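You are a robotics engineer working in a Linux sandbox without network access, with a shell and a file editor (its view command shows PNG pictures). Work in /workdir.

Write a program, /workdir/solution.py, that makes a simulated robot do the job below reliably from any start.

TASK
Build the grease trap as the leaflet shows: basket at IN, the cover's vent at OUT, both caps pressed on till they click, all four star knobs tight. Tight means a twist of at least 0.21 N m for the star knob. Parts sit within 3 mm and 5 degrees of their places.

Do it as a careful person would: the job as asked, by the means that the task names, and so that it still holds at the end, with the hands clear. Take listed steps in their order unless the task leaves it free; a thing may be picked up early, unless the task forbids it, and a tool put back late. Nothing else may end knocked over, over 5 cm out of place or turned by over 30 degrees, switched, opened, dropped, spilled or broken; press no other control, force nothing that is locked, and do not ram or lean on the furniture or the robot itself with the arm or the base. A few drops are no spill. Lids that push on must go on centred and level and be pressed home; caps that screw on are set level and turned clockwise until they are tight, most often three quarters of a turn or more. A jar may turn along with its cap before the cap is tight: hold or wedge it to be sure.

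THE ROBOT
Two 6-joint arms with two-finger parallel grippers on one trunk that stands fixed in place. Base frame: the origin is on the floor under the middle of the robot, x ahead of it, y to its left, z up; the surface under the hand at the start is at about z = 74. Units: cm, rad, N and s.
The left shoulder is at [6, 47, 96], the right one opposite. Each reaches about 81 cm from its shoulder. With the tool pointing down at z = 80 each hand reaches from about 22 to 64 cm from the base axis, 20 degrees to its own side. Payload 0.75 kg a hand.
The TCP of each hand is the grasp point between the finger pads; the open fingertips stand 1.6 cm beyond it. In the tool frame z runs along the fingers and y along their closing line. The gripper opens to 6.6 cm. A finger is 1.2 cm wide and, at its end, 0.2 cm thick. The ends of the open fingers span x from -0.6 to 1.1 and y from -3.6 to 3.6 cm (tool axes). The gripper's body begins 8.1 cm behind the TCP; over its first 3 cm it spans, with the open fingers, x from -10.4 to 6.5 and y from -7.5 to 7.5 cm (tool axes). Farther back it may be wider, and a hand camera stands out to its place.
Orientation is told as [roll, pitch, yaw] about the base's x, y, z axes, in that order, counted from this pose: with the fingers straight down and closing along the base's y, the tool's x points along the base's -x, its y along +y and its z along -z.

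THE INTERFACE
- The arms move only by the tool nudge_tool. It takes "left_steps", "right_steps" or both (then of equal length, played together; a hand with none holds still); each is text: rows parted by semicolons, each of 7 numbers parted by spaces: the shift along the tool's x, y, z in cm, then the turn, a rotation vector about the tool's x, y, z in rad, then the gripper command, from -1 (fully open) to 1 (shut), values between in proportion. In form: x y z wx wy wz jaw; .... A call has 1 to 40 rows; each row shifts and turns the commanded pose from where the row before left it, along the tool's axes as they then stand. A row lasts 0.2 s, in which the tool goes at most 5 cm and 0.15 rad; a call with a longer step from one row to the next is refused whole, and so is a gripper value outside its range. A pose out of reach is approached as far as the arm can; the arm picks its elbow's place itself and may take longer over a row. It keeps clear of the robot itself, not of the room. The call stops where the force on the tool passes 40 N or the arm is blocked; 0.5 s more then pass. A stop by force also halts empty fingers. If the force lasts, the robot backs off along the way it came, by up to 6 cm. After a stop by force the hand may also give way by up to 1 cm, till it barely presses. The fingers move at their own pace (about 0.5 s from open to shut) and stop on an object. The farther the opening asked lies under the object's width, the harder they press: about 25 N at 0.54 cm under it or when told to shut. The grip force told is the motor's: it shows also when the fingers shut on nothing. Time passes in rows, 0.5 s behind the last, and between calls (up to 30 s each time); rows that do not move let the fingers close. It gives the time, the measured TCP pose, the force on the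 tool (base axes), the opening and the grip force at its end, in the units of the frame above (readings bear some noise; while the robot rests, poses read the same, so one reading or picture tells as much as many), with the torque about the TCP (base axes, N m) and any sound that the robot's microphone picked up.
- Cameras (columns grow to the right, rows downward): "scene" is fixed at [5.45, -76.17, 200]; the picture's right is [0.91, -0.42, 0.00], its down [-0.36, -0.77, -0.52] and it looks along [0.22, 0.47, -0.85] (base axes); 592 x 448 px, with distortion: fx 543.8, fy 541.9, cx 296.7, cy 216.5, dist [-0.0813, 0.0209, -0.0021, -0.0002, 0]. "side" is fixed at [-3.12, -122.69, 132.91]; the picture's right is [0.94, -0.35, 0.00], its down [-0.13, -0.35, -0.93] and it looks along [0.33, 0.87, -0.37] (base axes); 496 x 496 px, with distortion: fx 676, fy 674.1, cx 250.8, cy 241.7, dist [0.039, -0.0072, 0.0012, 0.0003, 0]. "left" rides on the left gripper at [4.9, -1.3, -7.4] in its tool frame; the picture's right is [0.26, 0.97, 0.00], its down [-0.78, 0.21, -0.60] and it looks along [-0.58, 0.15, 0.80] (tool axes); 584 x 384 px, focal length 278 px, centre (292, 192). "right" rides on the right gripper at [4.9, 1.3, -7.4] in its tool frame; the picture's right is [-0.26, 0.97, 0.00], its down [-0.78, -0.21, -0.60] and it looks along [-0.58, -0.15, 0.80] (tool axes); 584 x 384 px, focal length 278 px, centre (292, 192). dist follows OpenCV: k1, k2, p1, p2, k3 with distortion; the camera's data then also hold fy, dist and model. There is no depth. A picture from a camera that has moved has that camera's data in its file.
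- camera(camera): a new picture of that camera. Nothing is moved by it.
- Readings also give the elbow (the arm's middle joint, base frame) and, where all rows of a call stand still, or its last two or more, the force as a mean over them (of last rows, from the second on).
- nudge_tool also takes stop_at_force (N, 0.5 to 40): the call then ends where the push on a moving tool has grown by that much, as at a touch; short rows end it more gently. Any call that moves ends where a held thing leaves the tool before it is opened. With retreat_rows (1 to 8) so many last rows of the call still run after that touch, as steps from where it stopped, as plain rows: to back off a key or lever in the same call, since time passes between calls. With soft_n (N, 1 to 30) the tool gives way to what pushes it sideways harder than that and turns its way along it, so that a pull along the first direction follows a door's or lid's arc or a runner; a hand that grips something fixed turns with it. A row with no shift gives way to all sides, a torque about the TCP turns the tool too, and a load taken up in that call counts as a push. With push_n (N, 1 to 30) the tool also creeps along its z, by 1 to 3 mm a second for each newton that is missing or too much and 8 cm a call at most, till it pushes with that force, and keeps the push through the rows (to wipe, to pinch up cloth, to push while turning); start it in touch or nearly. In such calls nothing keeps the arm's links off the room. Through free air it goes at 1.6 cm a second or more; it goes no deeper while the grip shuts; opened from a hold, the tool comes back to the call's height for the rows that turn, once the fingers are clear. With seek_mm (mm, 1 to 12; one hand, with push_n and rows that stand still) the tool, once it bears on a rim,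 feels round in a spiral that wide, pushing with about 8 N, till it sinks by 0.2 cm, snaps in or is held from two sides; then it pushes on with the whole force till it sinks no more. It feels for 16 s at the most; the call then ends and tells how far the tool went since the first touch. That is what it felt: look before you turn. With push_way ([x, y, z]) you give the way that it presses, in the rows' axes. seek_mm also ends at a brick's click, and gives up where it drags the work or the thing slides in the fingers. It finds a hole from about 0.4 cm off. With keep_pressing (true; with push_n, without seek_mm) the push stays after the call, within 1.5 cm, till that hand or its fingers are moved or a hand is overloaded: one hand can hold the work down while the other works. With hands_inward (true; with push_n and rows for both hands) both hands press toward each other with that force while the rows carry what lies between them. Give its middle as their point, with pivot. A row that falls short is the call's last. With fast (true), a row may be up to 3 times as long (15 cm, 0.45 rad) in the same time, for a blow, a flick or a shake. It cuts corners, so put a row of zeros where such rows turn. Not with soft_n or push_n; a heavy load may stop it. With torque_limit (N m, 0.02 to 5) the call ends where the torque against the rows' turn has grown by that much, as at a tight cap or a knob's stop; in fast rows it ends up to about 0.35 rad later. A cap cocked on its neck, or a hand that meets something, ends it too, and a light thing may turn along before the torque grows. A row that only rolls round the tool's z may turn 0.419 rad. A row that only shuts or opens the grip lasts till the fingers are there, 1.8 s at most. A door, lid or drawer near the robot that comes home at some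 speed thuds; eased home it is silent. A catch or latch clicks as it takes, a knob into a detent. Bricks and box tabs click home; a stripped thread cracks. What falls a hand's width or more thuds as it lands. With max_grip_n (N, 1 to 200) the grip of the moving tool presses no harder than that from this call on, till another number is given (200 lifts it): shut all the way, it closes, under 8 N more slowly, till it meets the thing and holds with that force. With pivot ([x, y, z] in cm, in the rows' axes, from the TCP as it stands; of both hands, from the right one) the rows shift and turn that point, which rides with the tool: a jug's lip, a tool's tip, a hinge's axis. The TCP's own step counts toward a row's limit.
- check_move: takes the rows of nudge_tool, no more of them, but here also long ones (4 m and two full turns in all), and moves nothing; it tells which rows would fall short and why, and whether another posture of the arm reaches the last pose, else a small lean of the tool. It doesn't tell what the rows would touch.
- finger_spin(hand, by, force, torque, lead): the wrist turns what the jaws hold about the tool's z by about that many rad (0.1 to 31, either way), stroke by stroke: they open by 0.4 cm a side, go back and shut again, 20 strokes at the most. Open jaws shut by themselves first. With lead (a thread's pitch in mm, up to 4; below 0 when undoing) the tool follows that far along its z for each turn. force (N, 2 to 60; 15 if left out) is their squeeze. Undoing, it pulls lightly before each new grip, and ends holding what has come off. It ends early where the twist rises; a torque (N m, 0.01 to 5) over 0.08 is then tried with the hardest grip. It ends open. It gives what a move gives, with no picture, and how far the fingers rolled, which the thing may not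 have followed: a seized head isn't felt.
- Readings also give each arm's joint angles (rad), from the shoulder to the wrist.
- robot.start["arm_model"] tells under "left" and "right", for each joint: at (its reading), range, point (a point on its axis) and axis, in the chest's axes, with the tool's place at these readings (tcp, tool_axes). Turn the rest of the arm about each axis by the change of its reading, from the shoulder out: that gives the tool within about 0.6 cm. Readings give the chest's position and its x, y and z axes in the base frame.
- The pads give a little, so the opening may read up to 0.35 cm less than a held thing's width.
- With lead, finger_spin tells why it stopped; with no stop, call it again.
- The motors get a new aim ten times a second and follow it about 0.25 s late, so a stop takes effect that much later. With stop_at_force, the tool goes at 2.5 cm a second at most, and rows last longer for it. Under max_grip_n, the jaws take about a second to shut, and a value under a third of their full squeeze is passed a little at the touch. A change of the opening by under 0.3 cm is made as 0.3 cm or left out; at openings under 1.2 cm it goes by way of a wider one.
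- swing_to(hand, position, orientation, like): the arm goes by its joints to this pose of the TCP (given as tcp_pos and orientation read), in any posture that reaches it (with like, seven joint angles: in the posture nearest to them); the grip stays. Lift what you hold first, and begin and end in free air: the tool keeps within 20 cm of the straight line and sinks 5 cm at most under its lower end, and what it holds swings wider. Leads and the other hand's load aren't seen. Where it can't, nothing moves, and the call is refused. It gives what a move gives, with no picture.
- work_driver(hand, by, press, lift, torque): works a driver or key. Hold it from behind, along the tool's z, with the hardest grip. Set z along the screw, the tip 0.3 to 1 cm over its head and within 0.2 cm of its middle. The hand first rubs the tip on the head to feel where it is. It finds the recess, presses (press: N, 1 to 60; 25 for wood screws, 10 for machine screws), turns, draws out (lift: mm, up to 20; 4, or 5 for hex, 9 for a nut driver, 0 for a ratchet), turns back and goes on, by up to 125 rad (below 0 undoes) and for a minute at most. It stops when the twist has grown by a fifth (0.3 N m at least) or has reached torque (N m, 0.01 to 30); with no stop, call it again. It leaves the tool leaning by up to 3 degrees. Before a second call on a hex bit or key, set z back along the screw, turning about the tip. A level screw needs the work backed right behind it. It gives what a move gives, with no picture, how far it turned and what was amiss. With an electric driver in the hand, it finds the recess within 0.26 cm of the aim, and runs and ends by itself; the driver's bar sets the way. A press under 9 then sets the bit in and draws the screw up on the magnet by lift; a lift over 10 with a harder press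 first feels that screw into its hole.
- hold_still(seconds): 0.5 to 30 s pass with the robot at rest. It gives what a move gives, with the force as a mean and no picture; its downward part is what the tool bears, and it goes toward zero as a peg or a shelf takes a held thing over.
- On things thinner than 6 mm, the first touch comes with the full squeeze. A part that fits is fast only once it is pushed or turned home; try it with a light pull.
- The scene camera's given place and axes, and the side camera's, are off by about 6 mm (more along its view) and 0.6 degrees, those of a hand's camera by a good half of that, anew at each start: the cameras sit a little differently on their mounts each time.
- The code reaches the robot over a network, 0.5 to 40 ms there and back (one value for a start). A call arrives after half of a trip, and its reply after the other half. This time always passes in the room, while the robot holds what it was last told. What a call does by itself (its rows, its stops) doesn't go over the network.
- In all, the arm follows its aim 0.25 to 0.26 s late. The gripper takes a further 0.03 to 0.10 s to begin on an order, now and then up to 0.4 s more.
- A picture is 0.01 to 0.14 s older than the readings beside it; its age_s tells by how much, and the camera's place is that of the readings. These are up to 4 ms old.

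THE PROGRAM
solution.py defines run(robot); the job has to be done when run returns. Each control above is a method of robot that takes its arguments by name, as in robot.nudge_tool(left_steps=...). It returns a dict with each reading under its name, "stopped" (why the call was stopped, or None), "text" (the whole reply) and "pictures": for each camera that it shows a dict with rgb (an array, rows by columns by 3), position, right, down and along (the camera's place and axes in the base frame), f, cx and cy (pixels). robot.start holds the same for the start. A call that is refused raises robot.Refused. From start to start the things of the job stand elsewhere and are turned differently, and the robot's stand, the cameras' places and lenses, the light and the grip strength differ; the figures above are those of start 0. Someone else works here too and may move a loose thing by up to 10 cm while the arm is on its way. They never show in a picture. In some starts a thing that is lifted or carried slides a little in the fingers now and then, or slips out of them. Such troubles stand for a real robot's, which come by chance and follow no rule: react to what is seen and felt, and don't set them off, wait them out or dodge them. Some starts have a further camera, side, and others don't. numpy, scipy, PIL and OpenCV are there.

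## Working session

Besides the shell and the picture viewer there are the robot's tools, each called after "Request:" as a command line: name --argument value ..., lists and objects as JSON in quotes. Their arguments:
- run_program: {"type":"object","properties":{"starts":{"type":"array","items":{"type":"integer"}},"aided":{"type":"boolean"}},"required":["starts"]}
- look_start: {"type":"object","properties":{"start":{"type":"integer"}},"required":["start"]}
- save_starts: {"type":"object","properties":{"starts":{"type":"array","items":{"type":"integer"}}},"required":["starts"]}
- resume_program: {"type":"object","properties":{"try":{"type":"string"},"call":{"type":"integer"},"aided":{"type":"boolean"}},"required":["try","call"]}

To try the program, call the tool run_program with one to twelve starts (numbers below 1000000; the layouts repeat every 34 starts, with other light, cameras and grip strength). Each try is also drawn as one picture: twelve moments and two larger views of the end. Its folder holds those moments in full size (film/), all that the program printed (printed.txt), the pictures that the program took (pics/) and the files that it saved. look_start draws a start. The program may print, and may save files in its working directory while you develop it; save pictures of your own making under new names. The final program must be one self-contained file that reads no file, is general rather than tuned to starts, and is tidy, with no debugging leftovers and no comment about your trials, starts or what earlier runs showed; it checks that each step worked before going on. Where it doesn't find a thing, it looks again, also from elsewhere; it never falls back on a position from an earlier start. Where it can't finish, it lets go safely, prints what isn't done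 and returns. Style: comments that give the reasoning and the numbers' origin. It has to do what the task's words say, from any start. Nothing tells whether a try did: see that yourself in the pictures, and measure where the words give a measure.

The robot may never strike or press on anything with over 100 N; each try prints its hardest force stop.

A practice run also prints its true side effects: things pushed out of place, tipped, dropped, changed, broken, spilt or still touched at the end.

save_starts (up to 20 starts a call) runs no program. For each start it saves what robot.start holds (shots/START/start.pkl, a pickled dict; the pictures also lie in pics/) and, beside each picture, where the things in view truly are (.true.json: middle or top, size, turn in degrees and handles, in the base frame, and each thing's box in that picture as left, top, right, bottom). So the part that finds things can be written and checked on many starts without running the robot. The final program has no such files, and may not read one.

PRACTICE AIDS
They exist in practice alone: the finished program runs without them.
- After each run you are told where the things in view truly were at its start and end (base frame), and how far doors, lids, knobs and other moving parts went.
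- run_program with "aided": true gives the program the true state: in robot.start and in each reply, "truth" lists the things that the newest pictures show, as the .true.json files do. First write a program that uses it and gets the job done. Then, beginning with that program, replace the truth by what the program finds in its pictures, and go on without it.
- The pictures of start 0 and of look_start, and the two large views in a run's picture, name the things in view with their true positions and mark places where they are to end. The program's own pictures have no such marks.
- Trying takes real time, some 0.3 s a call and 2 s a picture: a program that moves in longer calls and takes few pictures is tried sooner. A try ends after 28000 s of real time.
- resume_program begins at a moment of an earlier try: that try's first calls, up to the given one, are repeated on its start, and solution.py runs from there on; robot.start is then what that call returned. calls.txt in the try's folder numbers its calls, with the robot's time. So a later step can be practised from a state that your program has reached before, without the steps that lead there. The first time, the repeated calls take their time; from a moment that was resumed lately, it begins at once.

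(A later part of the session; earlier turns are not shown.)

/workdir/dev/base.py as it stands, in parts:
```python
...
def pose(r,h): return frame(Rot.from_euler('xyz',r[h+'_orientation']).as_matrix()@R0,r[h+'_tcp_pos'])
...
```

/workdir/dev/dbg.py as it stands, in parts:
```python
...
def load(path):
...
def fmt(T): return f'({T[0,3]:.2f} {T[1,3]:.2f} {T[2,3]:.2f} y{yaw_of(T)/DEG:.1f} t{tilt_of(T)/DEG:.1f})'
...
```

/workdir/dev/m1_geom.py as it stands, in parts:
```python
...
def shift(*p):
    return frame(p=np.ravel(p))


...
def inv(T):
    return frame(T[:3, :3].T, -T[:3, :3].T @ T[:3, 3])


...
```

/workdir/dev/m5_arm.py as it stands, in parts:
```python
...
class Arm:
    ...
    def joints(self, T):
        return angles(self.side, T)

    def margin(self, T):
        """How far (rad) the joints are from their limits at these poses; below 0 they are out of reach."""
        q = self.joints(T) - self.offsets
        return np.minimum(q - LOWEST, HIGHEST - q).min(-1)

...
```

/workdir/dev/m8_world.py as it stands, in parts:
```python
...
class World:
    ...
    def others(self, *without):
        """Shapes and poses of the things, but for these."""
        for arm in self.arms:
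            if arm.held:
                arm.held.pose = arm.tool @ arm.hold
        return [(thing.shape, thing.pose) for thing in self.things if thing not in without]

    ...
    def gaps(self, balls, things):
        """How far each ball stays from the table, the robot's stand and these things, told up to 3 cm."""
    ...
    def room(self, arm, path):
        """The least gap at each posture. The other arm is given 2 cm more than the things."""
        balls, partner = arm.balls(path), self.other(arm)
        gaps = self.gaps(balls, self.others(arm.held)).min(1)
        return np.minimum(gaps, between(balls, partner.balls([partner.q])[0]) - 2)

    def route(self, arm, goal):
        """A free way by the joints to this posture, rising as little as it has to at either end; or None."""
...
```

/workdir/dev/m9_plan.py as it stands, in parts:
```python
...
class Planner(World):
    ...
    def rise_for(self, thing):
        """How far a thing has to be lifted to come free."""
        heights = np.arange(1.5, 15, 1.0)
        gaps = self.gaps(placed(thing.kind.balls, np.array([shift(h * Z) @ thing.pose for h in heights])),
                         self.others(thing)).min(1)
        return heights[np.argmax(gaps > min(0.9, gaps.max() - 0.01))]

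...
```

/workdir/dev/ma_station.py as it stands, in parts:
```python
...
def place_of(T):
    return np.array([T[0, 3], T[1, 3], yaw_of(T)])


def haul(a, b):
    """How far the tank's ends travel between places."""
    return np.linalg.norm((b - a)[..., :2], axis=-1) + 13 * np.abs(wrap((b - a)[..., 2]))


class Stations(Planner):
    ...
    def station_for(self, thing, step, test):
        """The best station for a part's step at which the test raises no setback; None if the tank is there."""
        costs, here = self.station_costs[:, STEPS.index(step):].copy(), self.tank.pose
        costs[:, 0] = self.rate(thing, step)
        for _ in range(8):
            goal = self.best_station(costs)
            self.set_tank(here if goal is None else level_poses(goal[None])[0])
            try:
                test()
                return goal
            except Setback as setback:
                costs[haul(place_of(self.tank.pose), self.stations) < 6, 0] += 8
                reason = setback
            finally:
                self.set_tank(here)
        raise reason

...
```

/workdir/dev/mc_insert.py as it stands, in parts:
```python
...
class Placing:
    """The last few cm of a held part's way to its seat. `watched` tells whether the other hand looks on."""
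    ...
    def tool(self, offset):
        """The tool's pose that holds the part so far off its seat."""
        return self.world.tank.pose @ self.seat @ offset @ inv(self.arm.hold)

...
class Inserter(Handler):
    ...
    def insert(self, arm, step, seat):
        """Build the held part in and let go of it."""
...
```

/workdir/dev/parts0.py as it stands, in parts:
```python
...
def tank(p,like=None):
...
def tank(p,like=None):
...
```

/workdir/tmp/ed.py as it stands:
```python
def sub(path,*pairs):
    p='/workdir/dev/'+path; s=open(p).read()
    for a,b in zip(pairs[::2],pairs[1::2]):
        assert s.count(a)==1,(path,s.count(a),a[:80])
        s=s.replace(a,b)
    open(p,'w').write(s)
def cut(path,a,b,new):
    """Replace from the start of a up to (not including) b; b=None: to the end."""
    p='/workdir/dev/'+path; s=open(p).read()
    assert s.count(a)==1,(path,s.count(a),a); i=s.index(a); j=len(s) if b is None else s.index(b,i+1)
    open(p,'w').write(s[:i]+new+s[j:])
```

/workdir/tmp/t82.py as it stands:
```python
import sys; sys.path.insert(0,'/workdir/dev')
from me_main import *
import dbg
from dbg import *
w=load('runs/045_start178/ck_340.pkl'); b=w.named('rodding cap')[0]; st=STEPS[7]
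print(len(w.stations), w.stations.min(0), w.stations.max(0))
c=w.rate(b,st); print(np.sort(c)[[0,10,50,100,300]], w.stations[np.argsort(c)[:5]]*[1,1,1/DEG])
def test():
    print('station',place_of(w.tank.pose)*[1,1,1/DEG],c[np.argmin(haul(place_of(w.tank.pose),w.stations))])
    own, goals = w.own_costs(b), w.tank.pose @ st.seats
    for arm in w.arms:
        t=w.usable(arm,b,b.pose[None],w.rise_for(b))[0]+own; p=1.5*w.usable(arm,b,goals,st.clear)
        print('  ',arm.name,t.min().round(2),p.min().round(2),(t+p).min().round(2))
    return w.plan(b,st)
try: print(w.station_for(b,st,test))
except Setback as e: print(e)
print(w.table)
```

```bash
cd /workdir && python - <<'E'
import sys; sys.path.insert(0,'tmp')
from ed import *
sub('ma_station.py','''                costs[haul(place_of(self.tank.pose), self.stations) < 6, 0] += 8
''','''                # The stations round this one will hardly do, and those that promise no more are in doubt.
                apart = haul(place_of(self.tank.pose), self.stations)
                costs[:, 0] += 8 * (apart < 6) + 3 * (costs[:, 0] > costs[np.argmin(apart), 0] - 1)
''')
E
export OMP_NUM_THREADS=1; python tmp/t82.py | head -20; grep -n -A32 "WORK 13" runs/045_start180/out.txt | head -60 | cut -c1-170
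```

```text
1258 [ 43.5  -14.    -3.14] [58.5   1.    2.97]
[0.09 0.31 0.54 0.98 5.04] [[  43.5   -5.    90. ]
 [  49.5   -0.5  170. ]
 [  46.5   -5.   100. ]
 [  49.5    1.  -180. ]
 [  51.     1.  -180. ]]
station [ 43.5   -4.84 -91.04] 5.0517092955993
   left 0.0 inf inf
   right inf 0.05 inf
station [ 48.   -6.5 -70. ] 5.106841740606643
   left 0.0 inf inf
   right inf 0.11 inf
station [43.5 -8.  90. ] 0.30927944492256393
   left 0.0 0.16 0.26
   right inf 0.23 inf
[43.5  -8.    1.57]
[[  0.04   1.   -44.36]
 [ -1.     0.03  36.2 ]
 [ -0.18   0.98 -34.11]
 [ -1.    -0.03  34.63]
434:879 === WORK 13 vent cap
435-879 CK step13 1984s cpu127
436-883  rec vent cap True (36.63 28.03 74.81 y-0.0 t0.0) E[0.03 0.13 0.01] Y-92 T0
437-883  station (33.7,16.2,-2) -> None
438-883  take left vent cap 64
439-888   took 2.76 lean 30 E[ 0.03  0.06 -0.01] Y-92 T0
440-889  insert left lean 30
441-889 CK insert13 2006s cpu133
442-890   held 0.87 n24 hold [-0.54 -0.02  2.15] 29 2.76
443-vent cap: no free way for the left arm
444-895  RECOVER False
445-896   held 0.90 n25 hold [-0.52 -0.05  2.14] 29 2.76
446-902  rec closed tank True (33.77 16.42 74.31 y-2.4 t0.2) E[0.08 0.18 0.14] Y-3 T0
447:902 === WORK 13 vent cap
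448-902 CK step13 2039s cpu135
449-902  insert left lean 28
450-902 CK insert13 2039s cpu135
451-903   held 0.86 n27 hold [-0.55 -0.07  2.12] 30 2.76
452-vent cap: no free way for the left arm
453-906  RECOVER True
454-907   held 0.86 n27 hold [-0.55 -0.07  2.12] 30 2.76
455-909  set_down (36.63 27.97 74.79 y-0.0 t0.1)
456-911   held 0.88 n27 hold [-0.56 -0.06  2.11] 31 2.76
457-913   release (2.49 11.52 0.69 y2.5 t0.6) [-6.3  1.9 11.3] 2.76
458-913   ease [-6.3  1.9 11.3] (36.77 28.43 77.03 y-88.2 t148.8)
459-920  rec closed tank True (33.69 16.30 74.27 y-2.5 t0.2) E[0.03 0.11 0.1 ] Y-3 T0
460:920 === WORK 13 vent cap
461-920 CK step13 2067s cpu137
462-924  rec vent cap True (36.84 27.38 74.81 y0.0 t0.0) E[0.04 0.08 0.01] Y-97 T0
463-924  station (33.7,16.3,-3) -> None
464-924  take left vent cap 58
465-929   took 2.73 lean 37 E[0.04 0.02 0.  ] Y-97 T0
466-930  insert left lean 38
467-930 CK insert13 2089s cpu143
468-931   held 0.84 n28 hold [-0.61  0.06  2.05] 37 2.73
469-vent cap: no free way for the left arm
470-934  RECOVER False
471-935   held 0.85 n28 hold [-0.61  0.06  2.04] 37 2.73
472-941  rec closed tank True (33.77 16.40 74.29 y-2.4 t0.1) E[0.06 0.17 0.12] Y-3 T0
473:941 === WORK 13 vent cap
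474-941 CK step13 2113s cpu145
475-941  insert left lean 37
476-941 CK insert13 2113s cpu145
477-942   held 0.87 n28 hold [-0.6   0.05  2.01] 37 2.73
478-vent cap: no free way for the left arm
479-945  RECOVER True
480-946   held 0.88 n28 hold [-0.61  0.05  2.01] 37 2.73
481-948  set_down (36.84 27.32 74.80 y0.0 t0.2)
482-950   held 0.87 n28 hold [-0.61  0.06  2.01] 37 2.73
483-952   release (2.96 10.94 0.70 y2.9 t0.5) [-5.3  3.3 13.3] 2.73
484-952   ease [-5.3  3.3 13.3] (37.10 27.98 76.87 y-92.9 t142.6)
485-959  rec closed tank True (33.71 16.29 74.26 y-2.6 t0.2) E[0.06 0.11 0.09] Y-3 T0
486:959 === WORK 13 vent cap
487-959 CK step13 2144s cpu147
488-963  rec vent cap True (37.27 27.15 74.81 y0.0 t0.0) E[0.07 0.15 0.01] Y-99 T0
489-963  station (33.7,16.3,-3) -> None
490-963  take left vent cap 58
491-968   took 2.73 lean 38 E[ 0.1   0.09 -0.02] Y-99 T0
492-969  insert left lean 38
493-969 CK insert13 2168s cpu154
```

```bash
cd /workdir && export OMP_NUM_THREADS=1 && cat > tmp/t83.py <<'E'
import sys; sys.path.insert(0,'/workdir/dev')
from me_main import *
import dbg
from dbg import *
w=load('runs/045_start180/ck_889.pkl'); st=STEPS[13]; a=w.left
print(fmt(a.tool),a.q,w.right.q,w.room(a,[a.q]),fmt(w.tank.pose))
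seat=max(st.seats,key=lambda s:a.margin(w.tank.pose@s@inv(a.hold)))
print([round(a.margin(w.tank.pose@s@inv(a.hold)),2) for s in st.seats])
for seat in st.seats:
  job=Placing(w,a,st,seat); T=job.tool(shift((st.clear+0.8)*Z))
  if a.margin(T)<0: continue
  g=a.joints(T); r=w.route(a,g); print(g,w.room(a,[g]),r is not None and len(r))
balls=a.balls([a.q])[0]; gp=w.gaps(balls,w.others(a.held)); k=np.argmin(gp); print(k,len(balls),balls[k],gp[k])
print(fmt(a.held.pose),w.rise_for(a.held))
E
python tmp/t83.py; sed -n 884,896p runs/045_start180/calls.txt
```

```text
(36.61 28.48 78.45 y-90.5 t149.8) [0.27 0.38 2.23 0.99 0.62 0.98] [-0.94 -0.33  2.02  0.04  1.29 -0.04] [0.54] (33.70 16.17 74.21 y-2.4 t0.0)
[np.float64(0.72), np.float64(0.38), np.float64(0.1), np.float64(0.52), np.float64(0.68), np.float64(0.5), np.float64(0.27), np.float64(-0.07), np.float64(-0.23), np.float64(0.1), np.float64(0.39), np.float64(0.58)]
[0.5  0.33 1.63 0.57 1.01 1.74] [2.6] False
[0.59 0.21 1.81 0.4  0.69 2.37] [2.43] False
[ 0.73  0.18  1.85 -0.14  0.59 -2.9 ] [2.6] False
[ 0.86  0.26  1.75 -0.52  0.82 -2.05] [2.6] False
[ 0.91  0.41  1.51 -0.57  1.18 -1.55] [2.6] False
[ 0.91  0.6   1.19 -0.5   1.54 -1.18] [2.45] False
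[ 0.85  0.81  0.82 -0.38  1.89 -0.83] [2.6] False
[0.51 0.71 1.   0.44 1.73 0.99] [2.6] False
[0.48 0.51 1.35 0.54 1.38 1.34] [2.6] False
82 124 [35.1  28.66 88.07  2.1 ] 0.5397171020507812
(36.62 27.92 76.22 y0.4 t0.1) 1.5
884 2001.2 s nudge_tool
885 2001.2 s camera
886 2003.2 s nudge_tool
887 2004.1 s nudge_tool
888 2005.2 s nudge_tool
889 2006.1 s nudge_tool
890 2006.1 s camera
891 2014.7 s nudge_tool
892 2015.9 s nudge_tool
893 2015.9 s camera
894 2025.0 s nudge_tool
895 2026.1 s nudge_tool
896 2026.6 s camera
```

```bash
cd /workdir && export OMP_NUM_THREADS=1 && cat >> tmp/t83.py <<'E'
job=Placing(w,a,st,st.seats[0]); g=a.joints(job.tool(shift((st.clear+0.8)*Z)))
for h in (0,2,4,6,8,10,13,16,19):
    q=a.joints(shift(h*Z)@a.tool); balls=a.balls([q])[0]; gp=w.gaps(balls,w.others(a.held)); k=np.argmin(gp); print(h,a.margin(shift(h*Z)@a.tool).round(2),k,balls[k],gp[k].round(2))
print([(t.name,fmt(t.pose)) for t in w.things])
E
python tmp/t83.py | tail -11
```

```text
(36.62 27.92 76.22 y0.4 t0.1) 1.5
0 0.41 82 [35.1  28.66 88.07  2.1 ] 0.54
2 0.45 82 [35.1  28.66 90.07  2.1 ] 0.54
4 0.49 55 [34.19 28.64 84.56  0.69] 1.89
6 0.54 37 [34.74 27.66 84.87  0.33] 1.41
8 0.59 105 [36.91 26.53 85.81  0.  ] 0.8
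10 0.64 105 [36.91 26.53 87.81  0.  ] 0.59
13 0.72 96 [36.09 26.61 89.21  0.  ] 1.7
16 0.78 0 [38.1  28.15 92.9   0.1 ] 3.0
19 0.83 0 [38.1  28.15 95.9   0.1 ] 3.0
[('closed tank', '(33.70 16.17 74.21 y-2.4 t0.0)'), ('rack', '(45.35 -23.73 74.00 y-89.8 t0.0)'), ('board', '(40.15 40.21 74.00 y90.5 t0.0)'), ('vent cap', '(36.62 27.92 76.22 y0.4 t0.1)')]
```

```bash
cd /workdir && head -24 runs/045_start182/out.txt | cut -c1-150; cat dev/m6_calib.py; for d in runs/045*; do grep offsets $d/out.txt | cut -c1-120; done
```

```text
41  found full rack (54.91 -39.89 73.33 y-89.6 t0.5) E[-0.09 -0.89 -0.  ] Y-90 T0
41  found basket (63.15 -57.32 72.51 y120.7 t6.1) E[ 0.5  -1.13 -1.93] Y-60 T5
41  found outlet tee (47.75 -49.91 78.53 y127.1 t8.6) E[ 0.22 -1.03 -0.82] Y126 T5
49  found cover (60.67 25.12 74.87 y-89.7 t1.1) E[0.19 0.1  0.09] Y-90 T0
49  found board (54.84 25.05 73.78 y90.4 t0.4) E[-0.16  0.05  0.  ] Y-90 T0
49  found rodding cap (43.15 19.76 74.75 y15.1 t2.9) E[0.18 0.01 0.  ] Y68 T0
49  found vent cap (39.62 9.89 74.41 y-3.2 t28.8) E[ 0.2  -0.04 -0.09] Y8 T22
49  found star knob (46.45 43.75 74.28 y45.0 t1.2) E[0.03 0.06 0.28] Y105 T0
49  found star knob (45.00 37.14 74.97 y54.2 t0.6) E[0.1  0.04 0.17] Y174 T0
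49  found star knob (45.67 32.00 75.00 y54.2 t6.4) E[0.13 0.04 0.2 ] Y174 T0
49  found star knob (41.46 29.44 75.01 y60.0 t2.7) E[0.17 0.   0.21] Y180 T0
49 offsets [-1.86  0.13 -0.59  4.84  0.8   3.03] [-0.99  0.26  0.56  0.23  1.2  -4.19]
49 === WORK 0 basket
49 CK step0 156s cpu42
53  rec basket True (62.14 -57.47 73.40 y119.6 t4.7) E[-0.29 -1.15 -1.02] Y-60 T5
53  station (55.4,-10.7,-91) -> (48.0,-9.5,-60)
58  rec tank True (55.89 -8.65 73.69 y-91.9 t0.5) E[ 0.73 -0.92 -0.41] Y-92 T0
59  take right tank 36
63   took 0.26 lean 1 E[ 0.75 -0.61 -0.39] Y-92 T0
65   release (1.61 -7.77 0.05 y31.5 t0.1) [10.   3.8 -2.8] 0.3
65   ease [10.   3.8 -2.8] (50.32 -23.29 85.39 y-149.8 t179.3)
72  rec tank True (48.36 -9.78 73.76 y-60.5 t0.3) E[ 0.53 -0.31 -0.34] Y-61 T0
72  take right basket 60
80   took 1.12 lean 18 E[-0.98 -0.64 -0.9 ] Y-60 T5
from m5_arm import *
# ======================================================================================
# Calibration: what the motors' readings are off by, from how things at rest look out of several postures.
# ======================================================================================


def loosened(info, floor):
    """Information that is nowhere surer than the covariance `floor` allows."""
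    return info @ np.linalg.inv(np.eye(6) + floor @ info)


def find_fingers(view, opening):
    """A hand's camera sees its own fingers, and so where it truly sits. That is 0.35 cm off its told place,
    and twice that along its view; from so near, such steps are too large for a single search."""
    tips, cov, along = finger_tips(opening), spread(0.35, 0.35, 0.35, 0.35), view.pose[:3, 2]
    fits = [fit(tips, view.pose @ shift(step) @ inv(view.pose), cov, [view], keep=1)
            for step in product((-0.3, 0.3), (-0.3, 0.3), np.arange(-1.8, 1.9, 0.6))]
    best = max(filter(None, fits), key=lambda found: found.share)
    return refine(tips, best.pose, np.eye(4), cov + block_diag(0.3 * np.outer(along, along), np.zeros((3, 3))), [view], ())


def colour_cast(view, opening):
    """The fingers serve as a grey card; in white light they have 3 % more red and 7 % less blue than green."""
    fingers = cv2.erode(view.silhouette([solid.corners for solid in finger_solids(opening)]), np.ones((31, 31), np.uint8))
    logs = np.log(cv2.GaussianBlur(view.rgb, (0, 0), 2)[fingers > 0] + 10)
    return np.median(logs - logs[:, 1:2], 0) - [0.03, 0, -0.07]


class Calibration:
    """Least squares over both arms' joint offsets and camera mounts and the poses of some landmarks."""

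    def __init__(self, arms):
        self.arms, self.marks, self.sightings = arms, [], []
        self.mounts = []
        for arm in arms:
            view = View(arm.robot.start["pictures"][arm.name], arm.told_mount)
            found = find_fingers(view, arm.opening)
            arm.mount, arm.cast = inv(found.pose) @ arm.told_mount, colour_cast(view, arm.opening)
            self.mounts.append((arm.mount, np.linalg.inv(found.cov + spread(0.03, 0.03, 0.1, 0.1))))
        self.solve()

    def add_mark(self, shape, pose, cov):
        self.marks.append(SimpleNamespace(shape=shape, pose=pose, first=pose, sure=np.linalg.inv(cov)))
        self.solve()
        return self.marks[-1]

    def slopes(self, view, mark):
        """The camera's pose, and how each unknown moves the landmark as this camera places it."""
        arm, at = view.arm, mark.pose[:3, 3]
        tool, points, axes = chain(arm.side, angles(arm.side, view.read) + arm.offsets)
        camera, R = tool @ arm.mount, tool[:3, :3]
        J = np.zeros((6, 24 + 6 * len(self.marks)))
        k, m = 12 * self.arms.index(arm), 24 + 6 * [other is mark for other in self.marks].index(True)
        J[:, k:k + 6] = np.c_[np.cross(axes, at - points), axes].T
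        J[:3, k + 6:k + 9] = R
        J[:, k + 9:k + 12] = np.c_[np.cross(R.T, at - camera[:3, 3]), R.T].T
        J[:, m:m + 6] = -np.eye(6)
        return camera, J

    def solve(self):
        for _ in range(4):
            priors = []
            for arm, (mount, sure) in zip(self.arms, self.mounts):
                priors += [(np.diag(1 / (np.array([2, 2, 2, 3, 3, 3]) * DEG) ** 2), -arm.offsets),
                           (sure, step_to(arm.mount, mount))]
            priors += [(mark.sure, step_to(mark.pose, mark.first)) for mark in self.marks]
            A, b = block_diag(*(sure for sure, _ in priors)), np.concatenate([sure @ off for sure, off in priors])
            for seen in self.sightings:
                camera, J = self.slopes(seen, seen.mark)
                off, sure = step_to(camera @ seen.pose, seen.mark.pose), in_axes(seen.sure, camera)
                sure = sure / (1 + seen.doubt / 20)         # a wrong fit soon counts for little
                seen.doubt = off @ in_axes(seen.sure, camera) @ off
                A, b = A + J.T @ sure @ J, b + J.T @ sure @ off
            self.cov = np.linalg.inv(A)
            steps = iter((self.cov @ b).reshape(-1, 6))
            for arm in self.arms:
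                arm.offsets, arm.mount = arm.offsets + next(steps), moved(arm.mount, next(steps))
            for mark in self.marks:
                mark.pose = moved(mark.pose, next(steps))

    def look_for(self, mark, view, others=()):
        """Fit a landmark within what is still unknown."""
        view.arm.pose_view(view)
        J = self.slopes(view, mark)[1]
        cov = J @ self.cov @ J.T + spread(0.15, 0.15, 0.3, 0.3)
        return fit(mark.shape, mark.pose, cov, [view], others, starts=200 if cov[0, 0] + cov[1, 1] > 2 else 48)

    def add(self, mark, view, found):
        back = inv(view.pose)
        # The arm's model itself is good to about half a millimetre and a tenth of a degree.
        sure = in_axes(loosened(found.info, spread(0.05, 0.05, 0.1, 0.1)), back)
        self.sightings.append(SimpleNamespace(mark=mark, arm=view.arm, read=view.read, pose=back @ found.pose,
                                              sure=sure, doubt=0.0))
        self.solve()
52 offsets [-0.15  0.09 -0.42  1.2   0.36  0.45] [ 0.18 -0.05  0.4  -1.46  0.21 -4.65]
51 offsets [-0.13  0.21 -0.48  1.64 -0.68 -2.12] [ 0.23  0.26 -0.16 -1.85  1.08  2.87]
51 offsets [ 1.17  0.43 -0.64 -1.95 -0.6  -1.22] [-0.53  0.05  0.24  0.22  0.92 -2.71]
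49 offsets [-1.59 -0.17 -0.48  3.77 -1.46  3.5 ] [-0.24 -0.37  0.11  0.89 -3.72  0.5 ]
53 offsets [ 1.86  0.12  0.14 -3.16 -1.35  1.87] [ 0.01  0.16  0.37 -1.46  2.03  0.07]
49 offsets [-0.65 -0.31 -0.37  2.63 -0.18 -1.93] [-0.85 -0.58  0.54  1.1  -0.25 -0.56]
51 offsets [-1.03 -0.59  0.67  1.74 -0.58 -2.57] [ 0.37 -0.04 -0.04 -0.18 -1.55 -0.8 ]
49 offsets [-0.62 -0.02  0.05  0.79  1.77 -1.33] [ 0.59 -0.    0.33 -1.21  0.13 -0.41]
49 offsets [-1.86  0.13 -0.59  4.84  0.8   3.03] [-0.99  0.26  0.56  0.23  1.2  -4.19]
55 offsets [ 1.53  0.39 -0.46 -3.73  0.54  1.36] [ 2.11  0.49 -0.46 -5.66  0.65 -2.57]
```

```bash
cd /workdir && cat dev/rp.py | head -60; cat tmp/t57.py; cat dev/m4_vision.py
```

```text
"""Replay of recorded fits."""
import glob,json,pickle,os,time
from me_main import *
from show import overlay,sheet
from dbg import fmt,stp,NM
np.set_printoptions(precision=2,suppress=True,linewidth=200)
class Run:
    def __init__(s,run):
        s.d=sorted(glob.glob(f'/workdir/runs/{run}*'))[0]; s.fits=[]; f=open(s.d+'/fits.pkl','rb')
        try:
            while 1:
                d=pickle.load(f)
                if 'new' in d: SHAPES[d['new']]=d['shape']
                else: s.fits.append(SimpleNamespace(**d))
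        except EOFError: pass
        s.pics=sorted((p for p in glob.glob(s.d+'/pics/*.png') if not os.path.basename(p).startswith('000_')),key=lambda p:int(os.path.basename(p).split('_')[0]))
        if not os.path.exists(s.d+'/first_call') or int(open(s.d+'/first_call').read()): s.pics=s.pics[1:] if len(s.pics)>max(v[0] for f in s.fits for v in f.views) else s.pics
    def view(s,k,pose,free):
        p=s.pics[k-1]; d=json.load(open(p[:-4]+'.json')); d['rgb']=cv2.imread(p)[:,:,::-1]
        v=View(d,pose); v.free=cv2.imdecode(free,0)>0; v.arm=SimpleNamespace(calibrated=True); v.cast=s.cast(os.path.basename(p).split('_')[1][:-4]); return v
    def cast(s,cam):
        p=f"{s.d}/pics/000_{cam}.png"; c=s.__dict__.setdefault('casts',{})
        if cam=='scene' or not os.path.exists(p): return np.zeros(3)
        if cam not in c:
            j=json.load(open(p[:-4]+'.json')); j['rgb']=cv2.imread(p)[:,:,::-1]; k=1 if cam=='right' else -1
            m=frame(np.c_[[-0.26*k,0.97,0],[-0.78,-0.21*k,-0.6],[-0.58,-0.15*k,0.8]],[4.9,1.3*k,-7.4]); m[:3,:3]=rot(rotvec(m))
            c[cam]=colour_cast(View(j,m),6.6)
        return c[cam]
    def get(s,f): return SHAPES[f.name],f.T,f.cov,[s.view(*v) for v in f.views],[(SHAPES[n],p) for n,p in f.others if n]
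def true_pose(f):
    t=[t for t in f.truth if t['name']==NM.get(f.name,f.name)]; m=apply(f.res[0] if f.res else f.T,SHAPES[f.name].middle)
    return min(t,key=lambda t:norm(m-t['centre'])) if t else None
if __name__=='__main__':
    # rp.py run scale cols call[.index][:crop]...   (no call: list)
    import sys; R=Run(sys.argv[1]); ims=[]
    for a in sys.argv[4:]:
        a,*crop=a.split(':'); n,*k=a.split('.'); F=[f for f in R.fits if f.n==int(n)]
        for j,f in enumerate(F): print(n,j,f.by,f.name,len(f.views),f.res and (fmt(f.res[0]),round(f.res[1],2),f.res[2]))
        f=F[int(k[0]) if k else -1]; sh,T,cov,views,others=R.get(f)
        for v in views:
            im=overlay(v,[(sh,f.res[0] if f.res else T)],float(sys.argv[2]),crop and list(map(int,crop[0].split(','))),tag=a,others=others); ims.append(im)
    if os.path.exists('/workdir/tmp/a.png'): os.remove('/workdir/tmp/a.png')
    sheet(ims,int(sys.argv[3]))
import sys; sys.path.insert(0,'dev')
from rp import *
R=Run(sys.argv[1])
for f in R.fits:
    if int(sys.argv[2])<=f.n<=int(sys.argv[3]) and f.name==sys.argv[4]:
        t=true_pose(f)
        print(f.n,f.by,len(f.views),fmt(f.T),'->',f.res and (fmt(f.res[0]),round(f.res[1],2),f.res[2]),t and (t['centre'],t['tilt']))
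from m2_shape import *
# ======================================================================================
# Seeing: a shape's pose is found by laying its edges on the edges of a picture.
# ======================================================================================


class View:
    """One picture, free of distortion, with the pose of its camera (x right, y down, z along)."""

    def __init__(self, picture, pose=None):
        rgb = np.ascontiguousarray(picture["rgb"])
        self.f = np.array([picture["f"], picture.get("fy", picture["f"])])
        self.centre = np.array([picture["cx"], picture["cy"]]) - 0.5      # pixel i spans i to i + 1
        if "dist" in picture:
            K = np.array([[self.f[0], 0, self.centre[0]], [0, self.f[1], self.centre[1]], [0, 0, 1]])
            rgb = cv2.undistort(rgb, K, np.array(picture["dist"], float))
        self.rgb = rgb.astype(np.float32)
        self.size = np.array(rgb.shape[1::-1])
        told = frame(np.c_[picture["right"], picture["down"], picture["along"]], picture["position"])
        self.pose = frame(rot(rotvec(told)), told[:3, 3]) if pose is None else pose
        self.free = np.ones(rgb.shape[:2], bool)        # False where the fingers are
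        self.arm = self.colours = None
        self.cast = np.zeros(3)                         # what camera and light add to the logs of red, green and blue
        # Colour gradients at twice the resolution, as a share of the brightness around them, so that
        # edges count alike in light and shade.
        fine = cv2.GaussianBlur(cv2.resize(self.rgb, None, fx=2, fy=2, interpolation=cv2.INTER_CUBIC), (0, 0), 1.2)
        gx, gy = (cv2.Sobel(fine, cv2.CV_32F, *d, ksize=1) for d in ((1, 0), (0, 1)))
        mean = np.full((1, 3), 1 / 3, np.float32)
        self.tensor = cv2.merge([cv2.transform(g, mean) for g in (gx * gx, gx * gy, gy * gy)])
        self.light = cv2.GaussianBlur(cv2.transform(self.rgb, mean), (0, 0), 3) + 40

    def project(self, points):
        local = apply(inv(self.pose), points)
        return local[..., :2] / np.maximum(local[..., 2:], 0.5) * self.f + self.centre

    def rays(self, pixels):
        pixels = np.asarray(pixels, float)
        local = np.concatenate([(pixels - self.centre) / self.f, np.ones(pixels.shape[:-1] + (1,))], -1)
        return local @ self.pose[:3, :3].T

    def on_plane(self, pixels, z):
        rays = self.rays(pixels)
        return self.pose[:3, 3] + rays * (z - self.pose[2, 3]) / np.minimum(rays[..., 2:], -1e-3)

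    def shows(self, pixels, rim=3):
        inside = ((pixels >= rim) & (pixels < self.size - 1 - rim)).all(-1)
        index = np.clip(np.rint(pixels), 0, self.size - 1).astype(int)
        return inside & self.free[index[..., 1], index[..., 0]]

    def silhouette(self, bodies):
        """The pixels that convex bodies cover, each given by its corners."""
        mask = np.zeros(self.free.shape, np.uint8)
        for corners in bodies:
            if ((corners - self.pose[:3, 3]) @ self.pose[:3, 2]).max() > 0.5:
                cv2.fillConvexPoly(mask, cv2.convexHull(np.rint(self.project(corners)).astype(np.int32)), 1)
        return mask

    def blank(self, bodies, rim):
        self.free &= cv2.dilate(self.silhouette(bodies), np.ones((2 * rim + 1, 2 * rim + 1), np.uint8)) == 0

    def blank_balls(self, balls):
        depth = (balls[:, :3] - self.pose[:3, 3]) @ self.pose[:3, 2]
        free = self.free.astype(np.uint8)
        for ball, pixel, z in zip(balls, self.project(balls[:, :3]), depth):
            if z > ball[3] + 1:
                cv2.circle(free, np.rint(pixel).astype(int).tolist(), int(self.f[0] * ball[3] / z) + 2, 0, -1)
        self.free = free > 0

    def hidden(self, points, things, grow=0.0):
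        """Which points lie behind one of the things, given as (shape, pose)."""
        eye = self.pose[:3, 3]
        rays = points - eye
        length = np.linalg.norm(rays, axis=1)
        hidden = np.zeros(len(points), bool)
        for shape, T in things:
            to = apply(T, shape.middle) - eye
            along = np.clip(rays @ to / length, 0, length)
            near = np.flatnonzero(~hidden & (to @ to - 2 * along * (rays @ to) / length + along ** 2
                                             < (shape.radius + abs(grow)) ** 2))
            if len(near):
                back = inv(T)
                met = shape.entry(apply(back, eye), apply(back, points[near]), grow)
                hidden[near] = met < 1 - max(grow, 0) * 3 / length[near]
        return hidden

    def visible_edges(self, shape, T, others=()):
        """Indices into shape.edges of the samples that the picture should show."""
        points, tangents = shape.edges(apply(inv(T), self.pose[:3, 3]))
        points, tangents = apply(T, points), tangents @ T[:3, :3].T
        rays = points - self.pose[:3, 3]
        index = np.flatnonzero(self.shows(self.project(points)) & (rays @ self.pose[:3, 2] > 2)
                               & (np.abs((unit(rays) * tangents).sum(1)) < 0.97))
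        index = index[~self.hidden(points[index], [(shape, T)], -0.012)]
        index = index[~self.hidden(points[index], others, 0.05)]
        return index, points[index], tangents[index]

    def normals(self, points, tangents):
        """Pixels of edge samples, their normals there, and the move along these for a cm in space."""
        pixels = self.project(points)
        along = unit(self.project(points + 0.01 * tangents) - pixels)
        normals = np.c_[along[:, 1], -along[:, 0]]
        depth = (points - self.pose[:3, 3]) @ self.pose[:3, 2]
        local = np.c_[normals * self.f, -(normals * (pixels - self.centre)).sum(1)] / depth[:, None]
        return pixels, normals, local @ self.pose[:3, :3].T

    def peaks(self, pixels, normals, reach):
        """Edges of the picture that cross the normals: strength (0 to 1) and offset, per half pixel."""
        offsets = np.arange(-2 * reach - 1, 2 * reach + 2) / 2
        at = (pixels[:, None] + offsets[:, None] * normals[:, None]).astype(np.float32)
        side = np.c_[-normals[:, 1], normals[:, 0]].astype(np.float32)[:, None]
        tensor = sum(cv2.remap(self.tensor, 2 * (at + s * side) + 0.5, None, cv2.INTER_LINEAR)
                     for s in (-1.2, 0, 1.2)) / 3
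        nx, ny = normals.T.astype(np.float32)
        across = (tensor * np.c_[nx * nx, 2 * nx * ny, ny * ny][:, None]).sum(2)
        lengthwise = tensor[..., 0] + tensor[..., 2] - across
        slope = np.sqrt(np.maximum(across, 0))
        before, here, after = slope[:, :-2], slope[:, 1:-1], slope[:, 2:]
        # A true edge runs the way the model's does; 4 % of the brightness per pixel counts as half sure.
        light = cv2.remap(self.light, at, None, cv2.INTER_LINEAR, borderMode=cv2.BORDER_REPLICATE)
        clear = np.sqrt(np.maximum(across - 4 * lengthwise, 0)) / light
        clear = (clear * self.shows(at, 1))[:, 1:-1]
        strength = clear ** 2 / (clear ** 2 + 0.04 ** 2) * ((here >= before) & (here > after))
        between = np.clip(0.25 * (before - after) / np.minimum(before - 2 * here + after, -1e-6), -0.25, 0.25)
        return strength, offsets[1:-1] + between


def edge_samples(shape, T, views, others, most):
    """The visible edge samples in each view, and how far a step of the pose moves them across, in pixels."""
    samples = []
    for view in views:
        _, points, tangents = view.visible_edges(shape, T, others)
        if len(points) > most:
            keep = np.linspace(0, len(points) - 1, most).astype(int)
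            points, tangents = points[keep], tangents[keep]
        if len(points):
            pixels, normals, slopes = view.normals(points, tangents)
            samples.append((view, pixels, normals, np.c_[slopes, np.cross(points - T[:3, 3], slopes)]))
    return samples


def search(shape, T, cov, views, others, starts, keep):
    """The best few poses within the spread cov about T.

    For steps this small every edge sample just slides along its normal, so the picture is read once, along
    these normals, and many starting poses climb at the same time on ever less blurred copies of it."""
    samples = edge_samples(shape, T, views, others, 350)
    if not samples:
        return []
    J = np.vstack([s[3] for s in samples]).astype(np.float32)
    reach = int(np.clip(2.7 * np.percentile(np.sqrt(((J @ cov) * J).sum(1)), 85) + 3, 5, 60))
    strength = np.vstack([view.peaks(pixels, normals, reach)[0] for view, pixels, normals, _ in samples])
    offsets = (np.arange(strength.shape[1], dtype=np.float32) - 2 * reach) / 2
    rows = np.arange(len(J)) * strength.shape[1]
    JJ = (J[:, :, None] * J[:, None]).reshape(-1, 36)
    prior = np.linalg.inv(cov)
    steps = np.random.default_rng(0).standard_normal((starts, 6)) @ np.linalg.cholesky(cov).T
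    steps[0] = 0
    for blur in np.geomspace(max(reach / 7, 1.3), 0.9, 4):
        kernel = np.exp(-0.5 * (np.arange(-int(6 * blur), int(6 * blur) + 1) / (2 * blur)) ** 2)[None]
        mass, pull = (cv2.filter2D(a, -1, kernel, borderType=cv2.BORDER_CONSTANT).ravel()
                      for a in (strength, strength * offsets))
        for _ in range(5):
            slide = steps.astype(np.float32) @ J.T
            at = rows + np.clip(np.rint(2 * slide + 2 * reach), 0, 4 * reach).astype(int)
            near = np.maximum(mass[at], 0) * (np.abs(slide) < reach)
            weight = near / (near + 0.3) / (near + 0.3) / (6 * blur ** 2)
            A = (weight * near @ JJ).reshape(-1, 6, 6) + prior
            steps = np.linalg.solve(A, (weight * pull[at] @ J)[..., None])[..., 0]
    score = np.minimum(near, 1).sum(1) - 2 * ((steps @ prior) * steps).sum(1)
    best = []
    for k in np.argsort(-score):
        if all(np.percentile(np.abs(slide[k] - slide[j]), 85) > 2 for j in best):
            best.append(k)
            if len(best) == keep:
                break
    return [moved(T, steps[k]) for k in best]


def refine(shape, T, mean, cov, views, others):
    """Pull the shape's edges onto the nearest ones in the pictures, to a fraction of a pixel."""
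    prior = np.linalg.inv(cov)
    for blurs in ((2.0, 1.6, 1.3, 1.0), (1.2, 0.9, 0.7, 0.7, 0.7)):
        samples = edge_samples(shape, T, views, others, 700)
        if not samples:
            return None
        J = np.vstack([s[3] for s in samples])
        strength, offsets = (np.vstack(a) for a in zip(*(v.peaks(p, n, 5) for v, p, n, _ in samples)))
        step, home = np.zeros(6), step_to(T, mean)
        for blur in blurs:
            near = strength * np.exp(-0.5 * ((offsets - (J @ step)[:, None]) / blur) ** 2)
            mass = near.sum(1)
            # Samples of one edge err together, so each counts as if it were off by 1.2 pixels.
            weight = 1 / (mass + 0.2) / 1.2 ** 2
            info = (J * (weight * mass)[:, None]).T @ J
            step = np.linalg.solve(info + prior, J.T @ (weight * (near * offsets).sum(1)) + prior @ home)
        T = moved(T, step)
    off = step_to(mean, T)
    share = np.minimum(mass, 1).mean()
    return SimpleNamespace(pose=T, info=info, cov=np.linalg.inv(info + prior), share=share, count=len(J),
                           score=len(J) * (share - 0.25) - off @ prior @ off)


def fit(shape, T, cov, views, others=(), starts=48, keep=3):
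    """The pose of a shape that is expected at T with the spread cov. `share` of its edges were found."""
    best = None
    for rough in search(shape, T, cov, views, others, starts, keep) if starts else [T]:
        found = refine(shape, rough, T, cov, views, others)
        if found and (best is None or found.score > best.score):
            best = found
    return best
```

```bash
cd /workdir && export OMP_NUM_THREADS=1 && python tmp/t57.py 045_start182 0 36 tank | cut -c1-170; ls runs/045_start182/pics | head -40 | tr '\n' ' '; grep -l "Calibration" tmp/*.py
```

```text
6 <genexpr> 1 (55.86 -9.24 71.69 y-94.5 t4.8) -> ('(56.06 -9.01 71.71 y-94.3 t5.1)', np.float64(0.38), 700) ([55.1, -7.7, 81.2], 0)
6 <genexpr> 1 (55.86 -9.24 71.69 y85.5 t4.8) -> ('(56.18 -9.54 71.65 y85.6 t6.0)', np.float64(0.4), 700) ([55.1, -7.7, 81.2], 0)
9 <genexpr> 1 (54.77 -12.08 75.01 y-92.8 t0.9) -> ('(54.82 -12.06 74.97 y-93.0 t0.9)', np.float64(0.38), 700) ([55.1, -7.7, 81.2], 0)
9 <genexpr> 1 (54.77 -12.08 75.01 y87.2 t0.9) -> ('(54.54 -12.57 75.17 y87.4 t0.6)', np.float64(0.29), 700) ([55.1, -7.7, 81.2], 0)
11 <genexpr> 1 (54.97 -11.66 74.57 y-92.5 t0.6) -> ('(55.03 -11.68 74.54 y-92.7 t1.0)', np.float64(0.41), 700) ([55.1, -7.7, 81.2], 0)
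11 <genexpr> 1 (54.97 -11.66 74.57 y87.5 t0.6) -> ('(54.97 -12.23 74.49 y87.4 t0.9)', np.float64(0.39), 700) ([55.1, -7.7, 81.2], 0)
13 <genexpr> 1 (54.80 -11.37 74.45 y-92.3 t0.6) -> ('(54.81 -11.37 74.47 y-92.4 t0.8)', np.float64(0.36), 700) ([55.1, -7.7, 81.2], 0)
13 <genexpr> 1 (54.80 -11.37 74.45 y87.7 t0.6) -> ('(54.88 -12.05 74.31 y87.8 t0.9)', np.float64(0.36), 700) ([55.1, -7.7, 81.2], 0)
15 <genexpr> 1 (54.63 -11.42 74.19 y-92.0 t0.3) -> ('(54.64 -11.40 74.18 y-91.8 t0.5)', np.float64(0.37), 700) ([55.1, -7.7, 81.2], 0)
15 <genexpr> 1 (54.63 -11.42 74.19 y88.0 t0.3) -> ('(54.58 -12.02 74.18 y88.1 t0.7)', np.float64(0.36), 700) ([55.1, -7.7, 81.2], 0)
17 <genexpr> 1 (54.60 -11.34 74.08 y-92.1 t0.4) -> ('(54.59 -11.29 74.11 y-92.1 t0.7)', np.float64(0.4), 700) ([55.1, -7.7, 81.2], 0)
17 <genexpr> 1 (54.60 -11.34 74.08 y87.9 t0.4) -> ('(54.57 -11.97 74.06 y87.9 t0.7)', np.float64(0.37), 700) ([55.1, -7.7, 81.2], 0)
20 <genexpr> 1 (55.13 -10.07 74.66 y-94.5 t1.0) -> ('(55.14 -10.07 74.69 y-94.5 t0.9)', np.float64(0.49), 700) ([55.1, -7.7, 81.2], 0)
20 <genexpr> 1 (55.13 -10.07 74.66 y85.5 t1.0) -> ('(55.08 -10.74 74.70 y85.5 t1.0)', np.float64(0.47), 700) ([55.1, -7.7, 81.2], 0)
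23 <genexpr> 1 (55.17 -8.97 74.20 y-91.5 t0.2) -> ('(55.36 -8.74 73.96 y-92.1 t0.7)', np.float64(0.64), 700) ([55.1, -7.7, 81.2], 0)
23 <genexpr> 1 (55.17 -8.97 74.20 y88.5 t0.2) -> ('(55.36 -9.21 73.98 y88.6 t0.3)', np.float64(0.44), 700) ([55.1, -7.7, 81.2], 0)
25 <genexpr> 1 (54.95 -10.03 74.07 y-90.8 t1.2) -> ('(54.95 -9.88 74.08 y-92.2 t2.0)', np.float64(0.68), 700) ([55.1, -7.7, 81.2], 0)
25 <genexpr> 1 (54.95 -10.03 74.07 y89.2 t1.2) -> ('(54.99 -10.08 74.03 y88.8 t0.9)', np.float64(0.41), 700) ([55.1, -7.7, 81.2], 0)
28 <genexpr> 1 (54.77 -10.20 73.70 y-91.9 t0.7) -> ('(55.02 -9.39 73.36 y-92.5 t1.1)', np.float64(0.7), 700) ([55.1, -7.7, 81.2], 0)
28 <genexpr> 1 (54.77 -10.20 73.70 y88.1 t0.7) -> ('(54.95 -10.03 73.49 y87.8 t0.2)', np.float64(0.55), 700) ([55.1, -7.7, 81.2], 0)
31 <genexpr> 1 (54.47 -10.48 74.04 y-91.6 t0.2) -> ('(54.11 -9.37 73.35 y-91.4 t1.0)', np.float64(0.65), 700) ([55.1, -7.7, 81.2], 0)
31 <genexpr> 1 (54.47 -10.48 74.04 y88.4 t0.2) -> ('(54.09 -9.93 73.44 y88.7 t0.6)', np.float64(0.51), 700) ([55.1, -7.7, 81.2], 0)
33 <genexpr> 1 (55.05 -11.61 73.84 y-91.6 t0.3) -> ('(55.07 -11.65 73.84 y-91.5 t0.5)', np.float64(0.4), 700) ([55.1, -7.7, 81.2], 0)
33 <genexpr> 1 (55.05 -11.61 73.84 y88.4 t0.3) -> ('(55.13 -12.35 73.73 y88.6 t0.3)', np.float64(0.36), 700) ([55.1, -7.7, 81.2], 0)
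000_left.json 000_left.png 000_right.json 000_right.png 000_scene.json 000_scene.png 000_side.json 000_side.png 004_scene.json 004_scene.png 008_left.json 008_left.png 013_left.json 013_left.png 015_left.json 015_left.png 018_left.json 018_left.png 021_left.json 021_left.png 023_left.json 023_left.png 027_right.json 027_right.png 031_right.json 031_right.png 034_right.json 034_right.png 039_right.json 039_right.png 043_right.json 043_right.png 046_right.json 046_right.png 048_right.json 048_right.png 051_right.json 051_right.png 053_right.json 053_right.png tmp/cal.py
tmp/t10.py
tmp/t9.py
```

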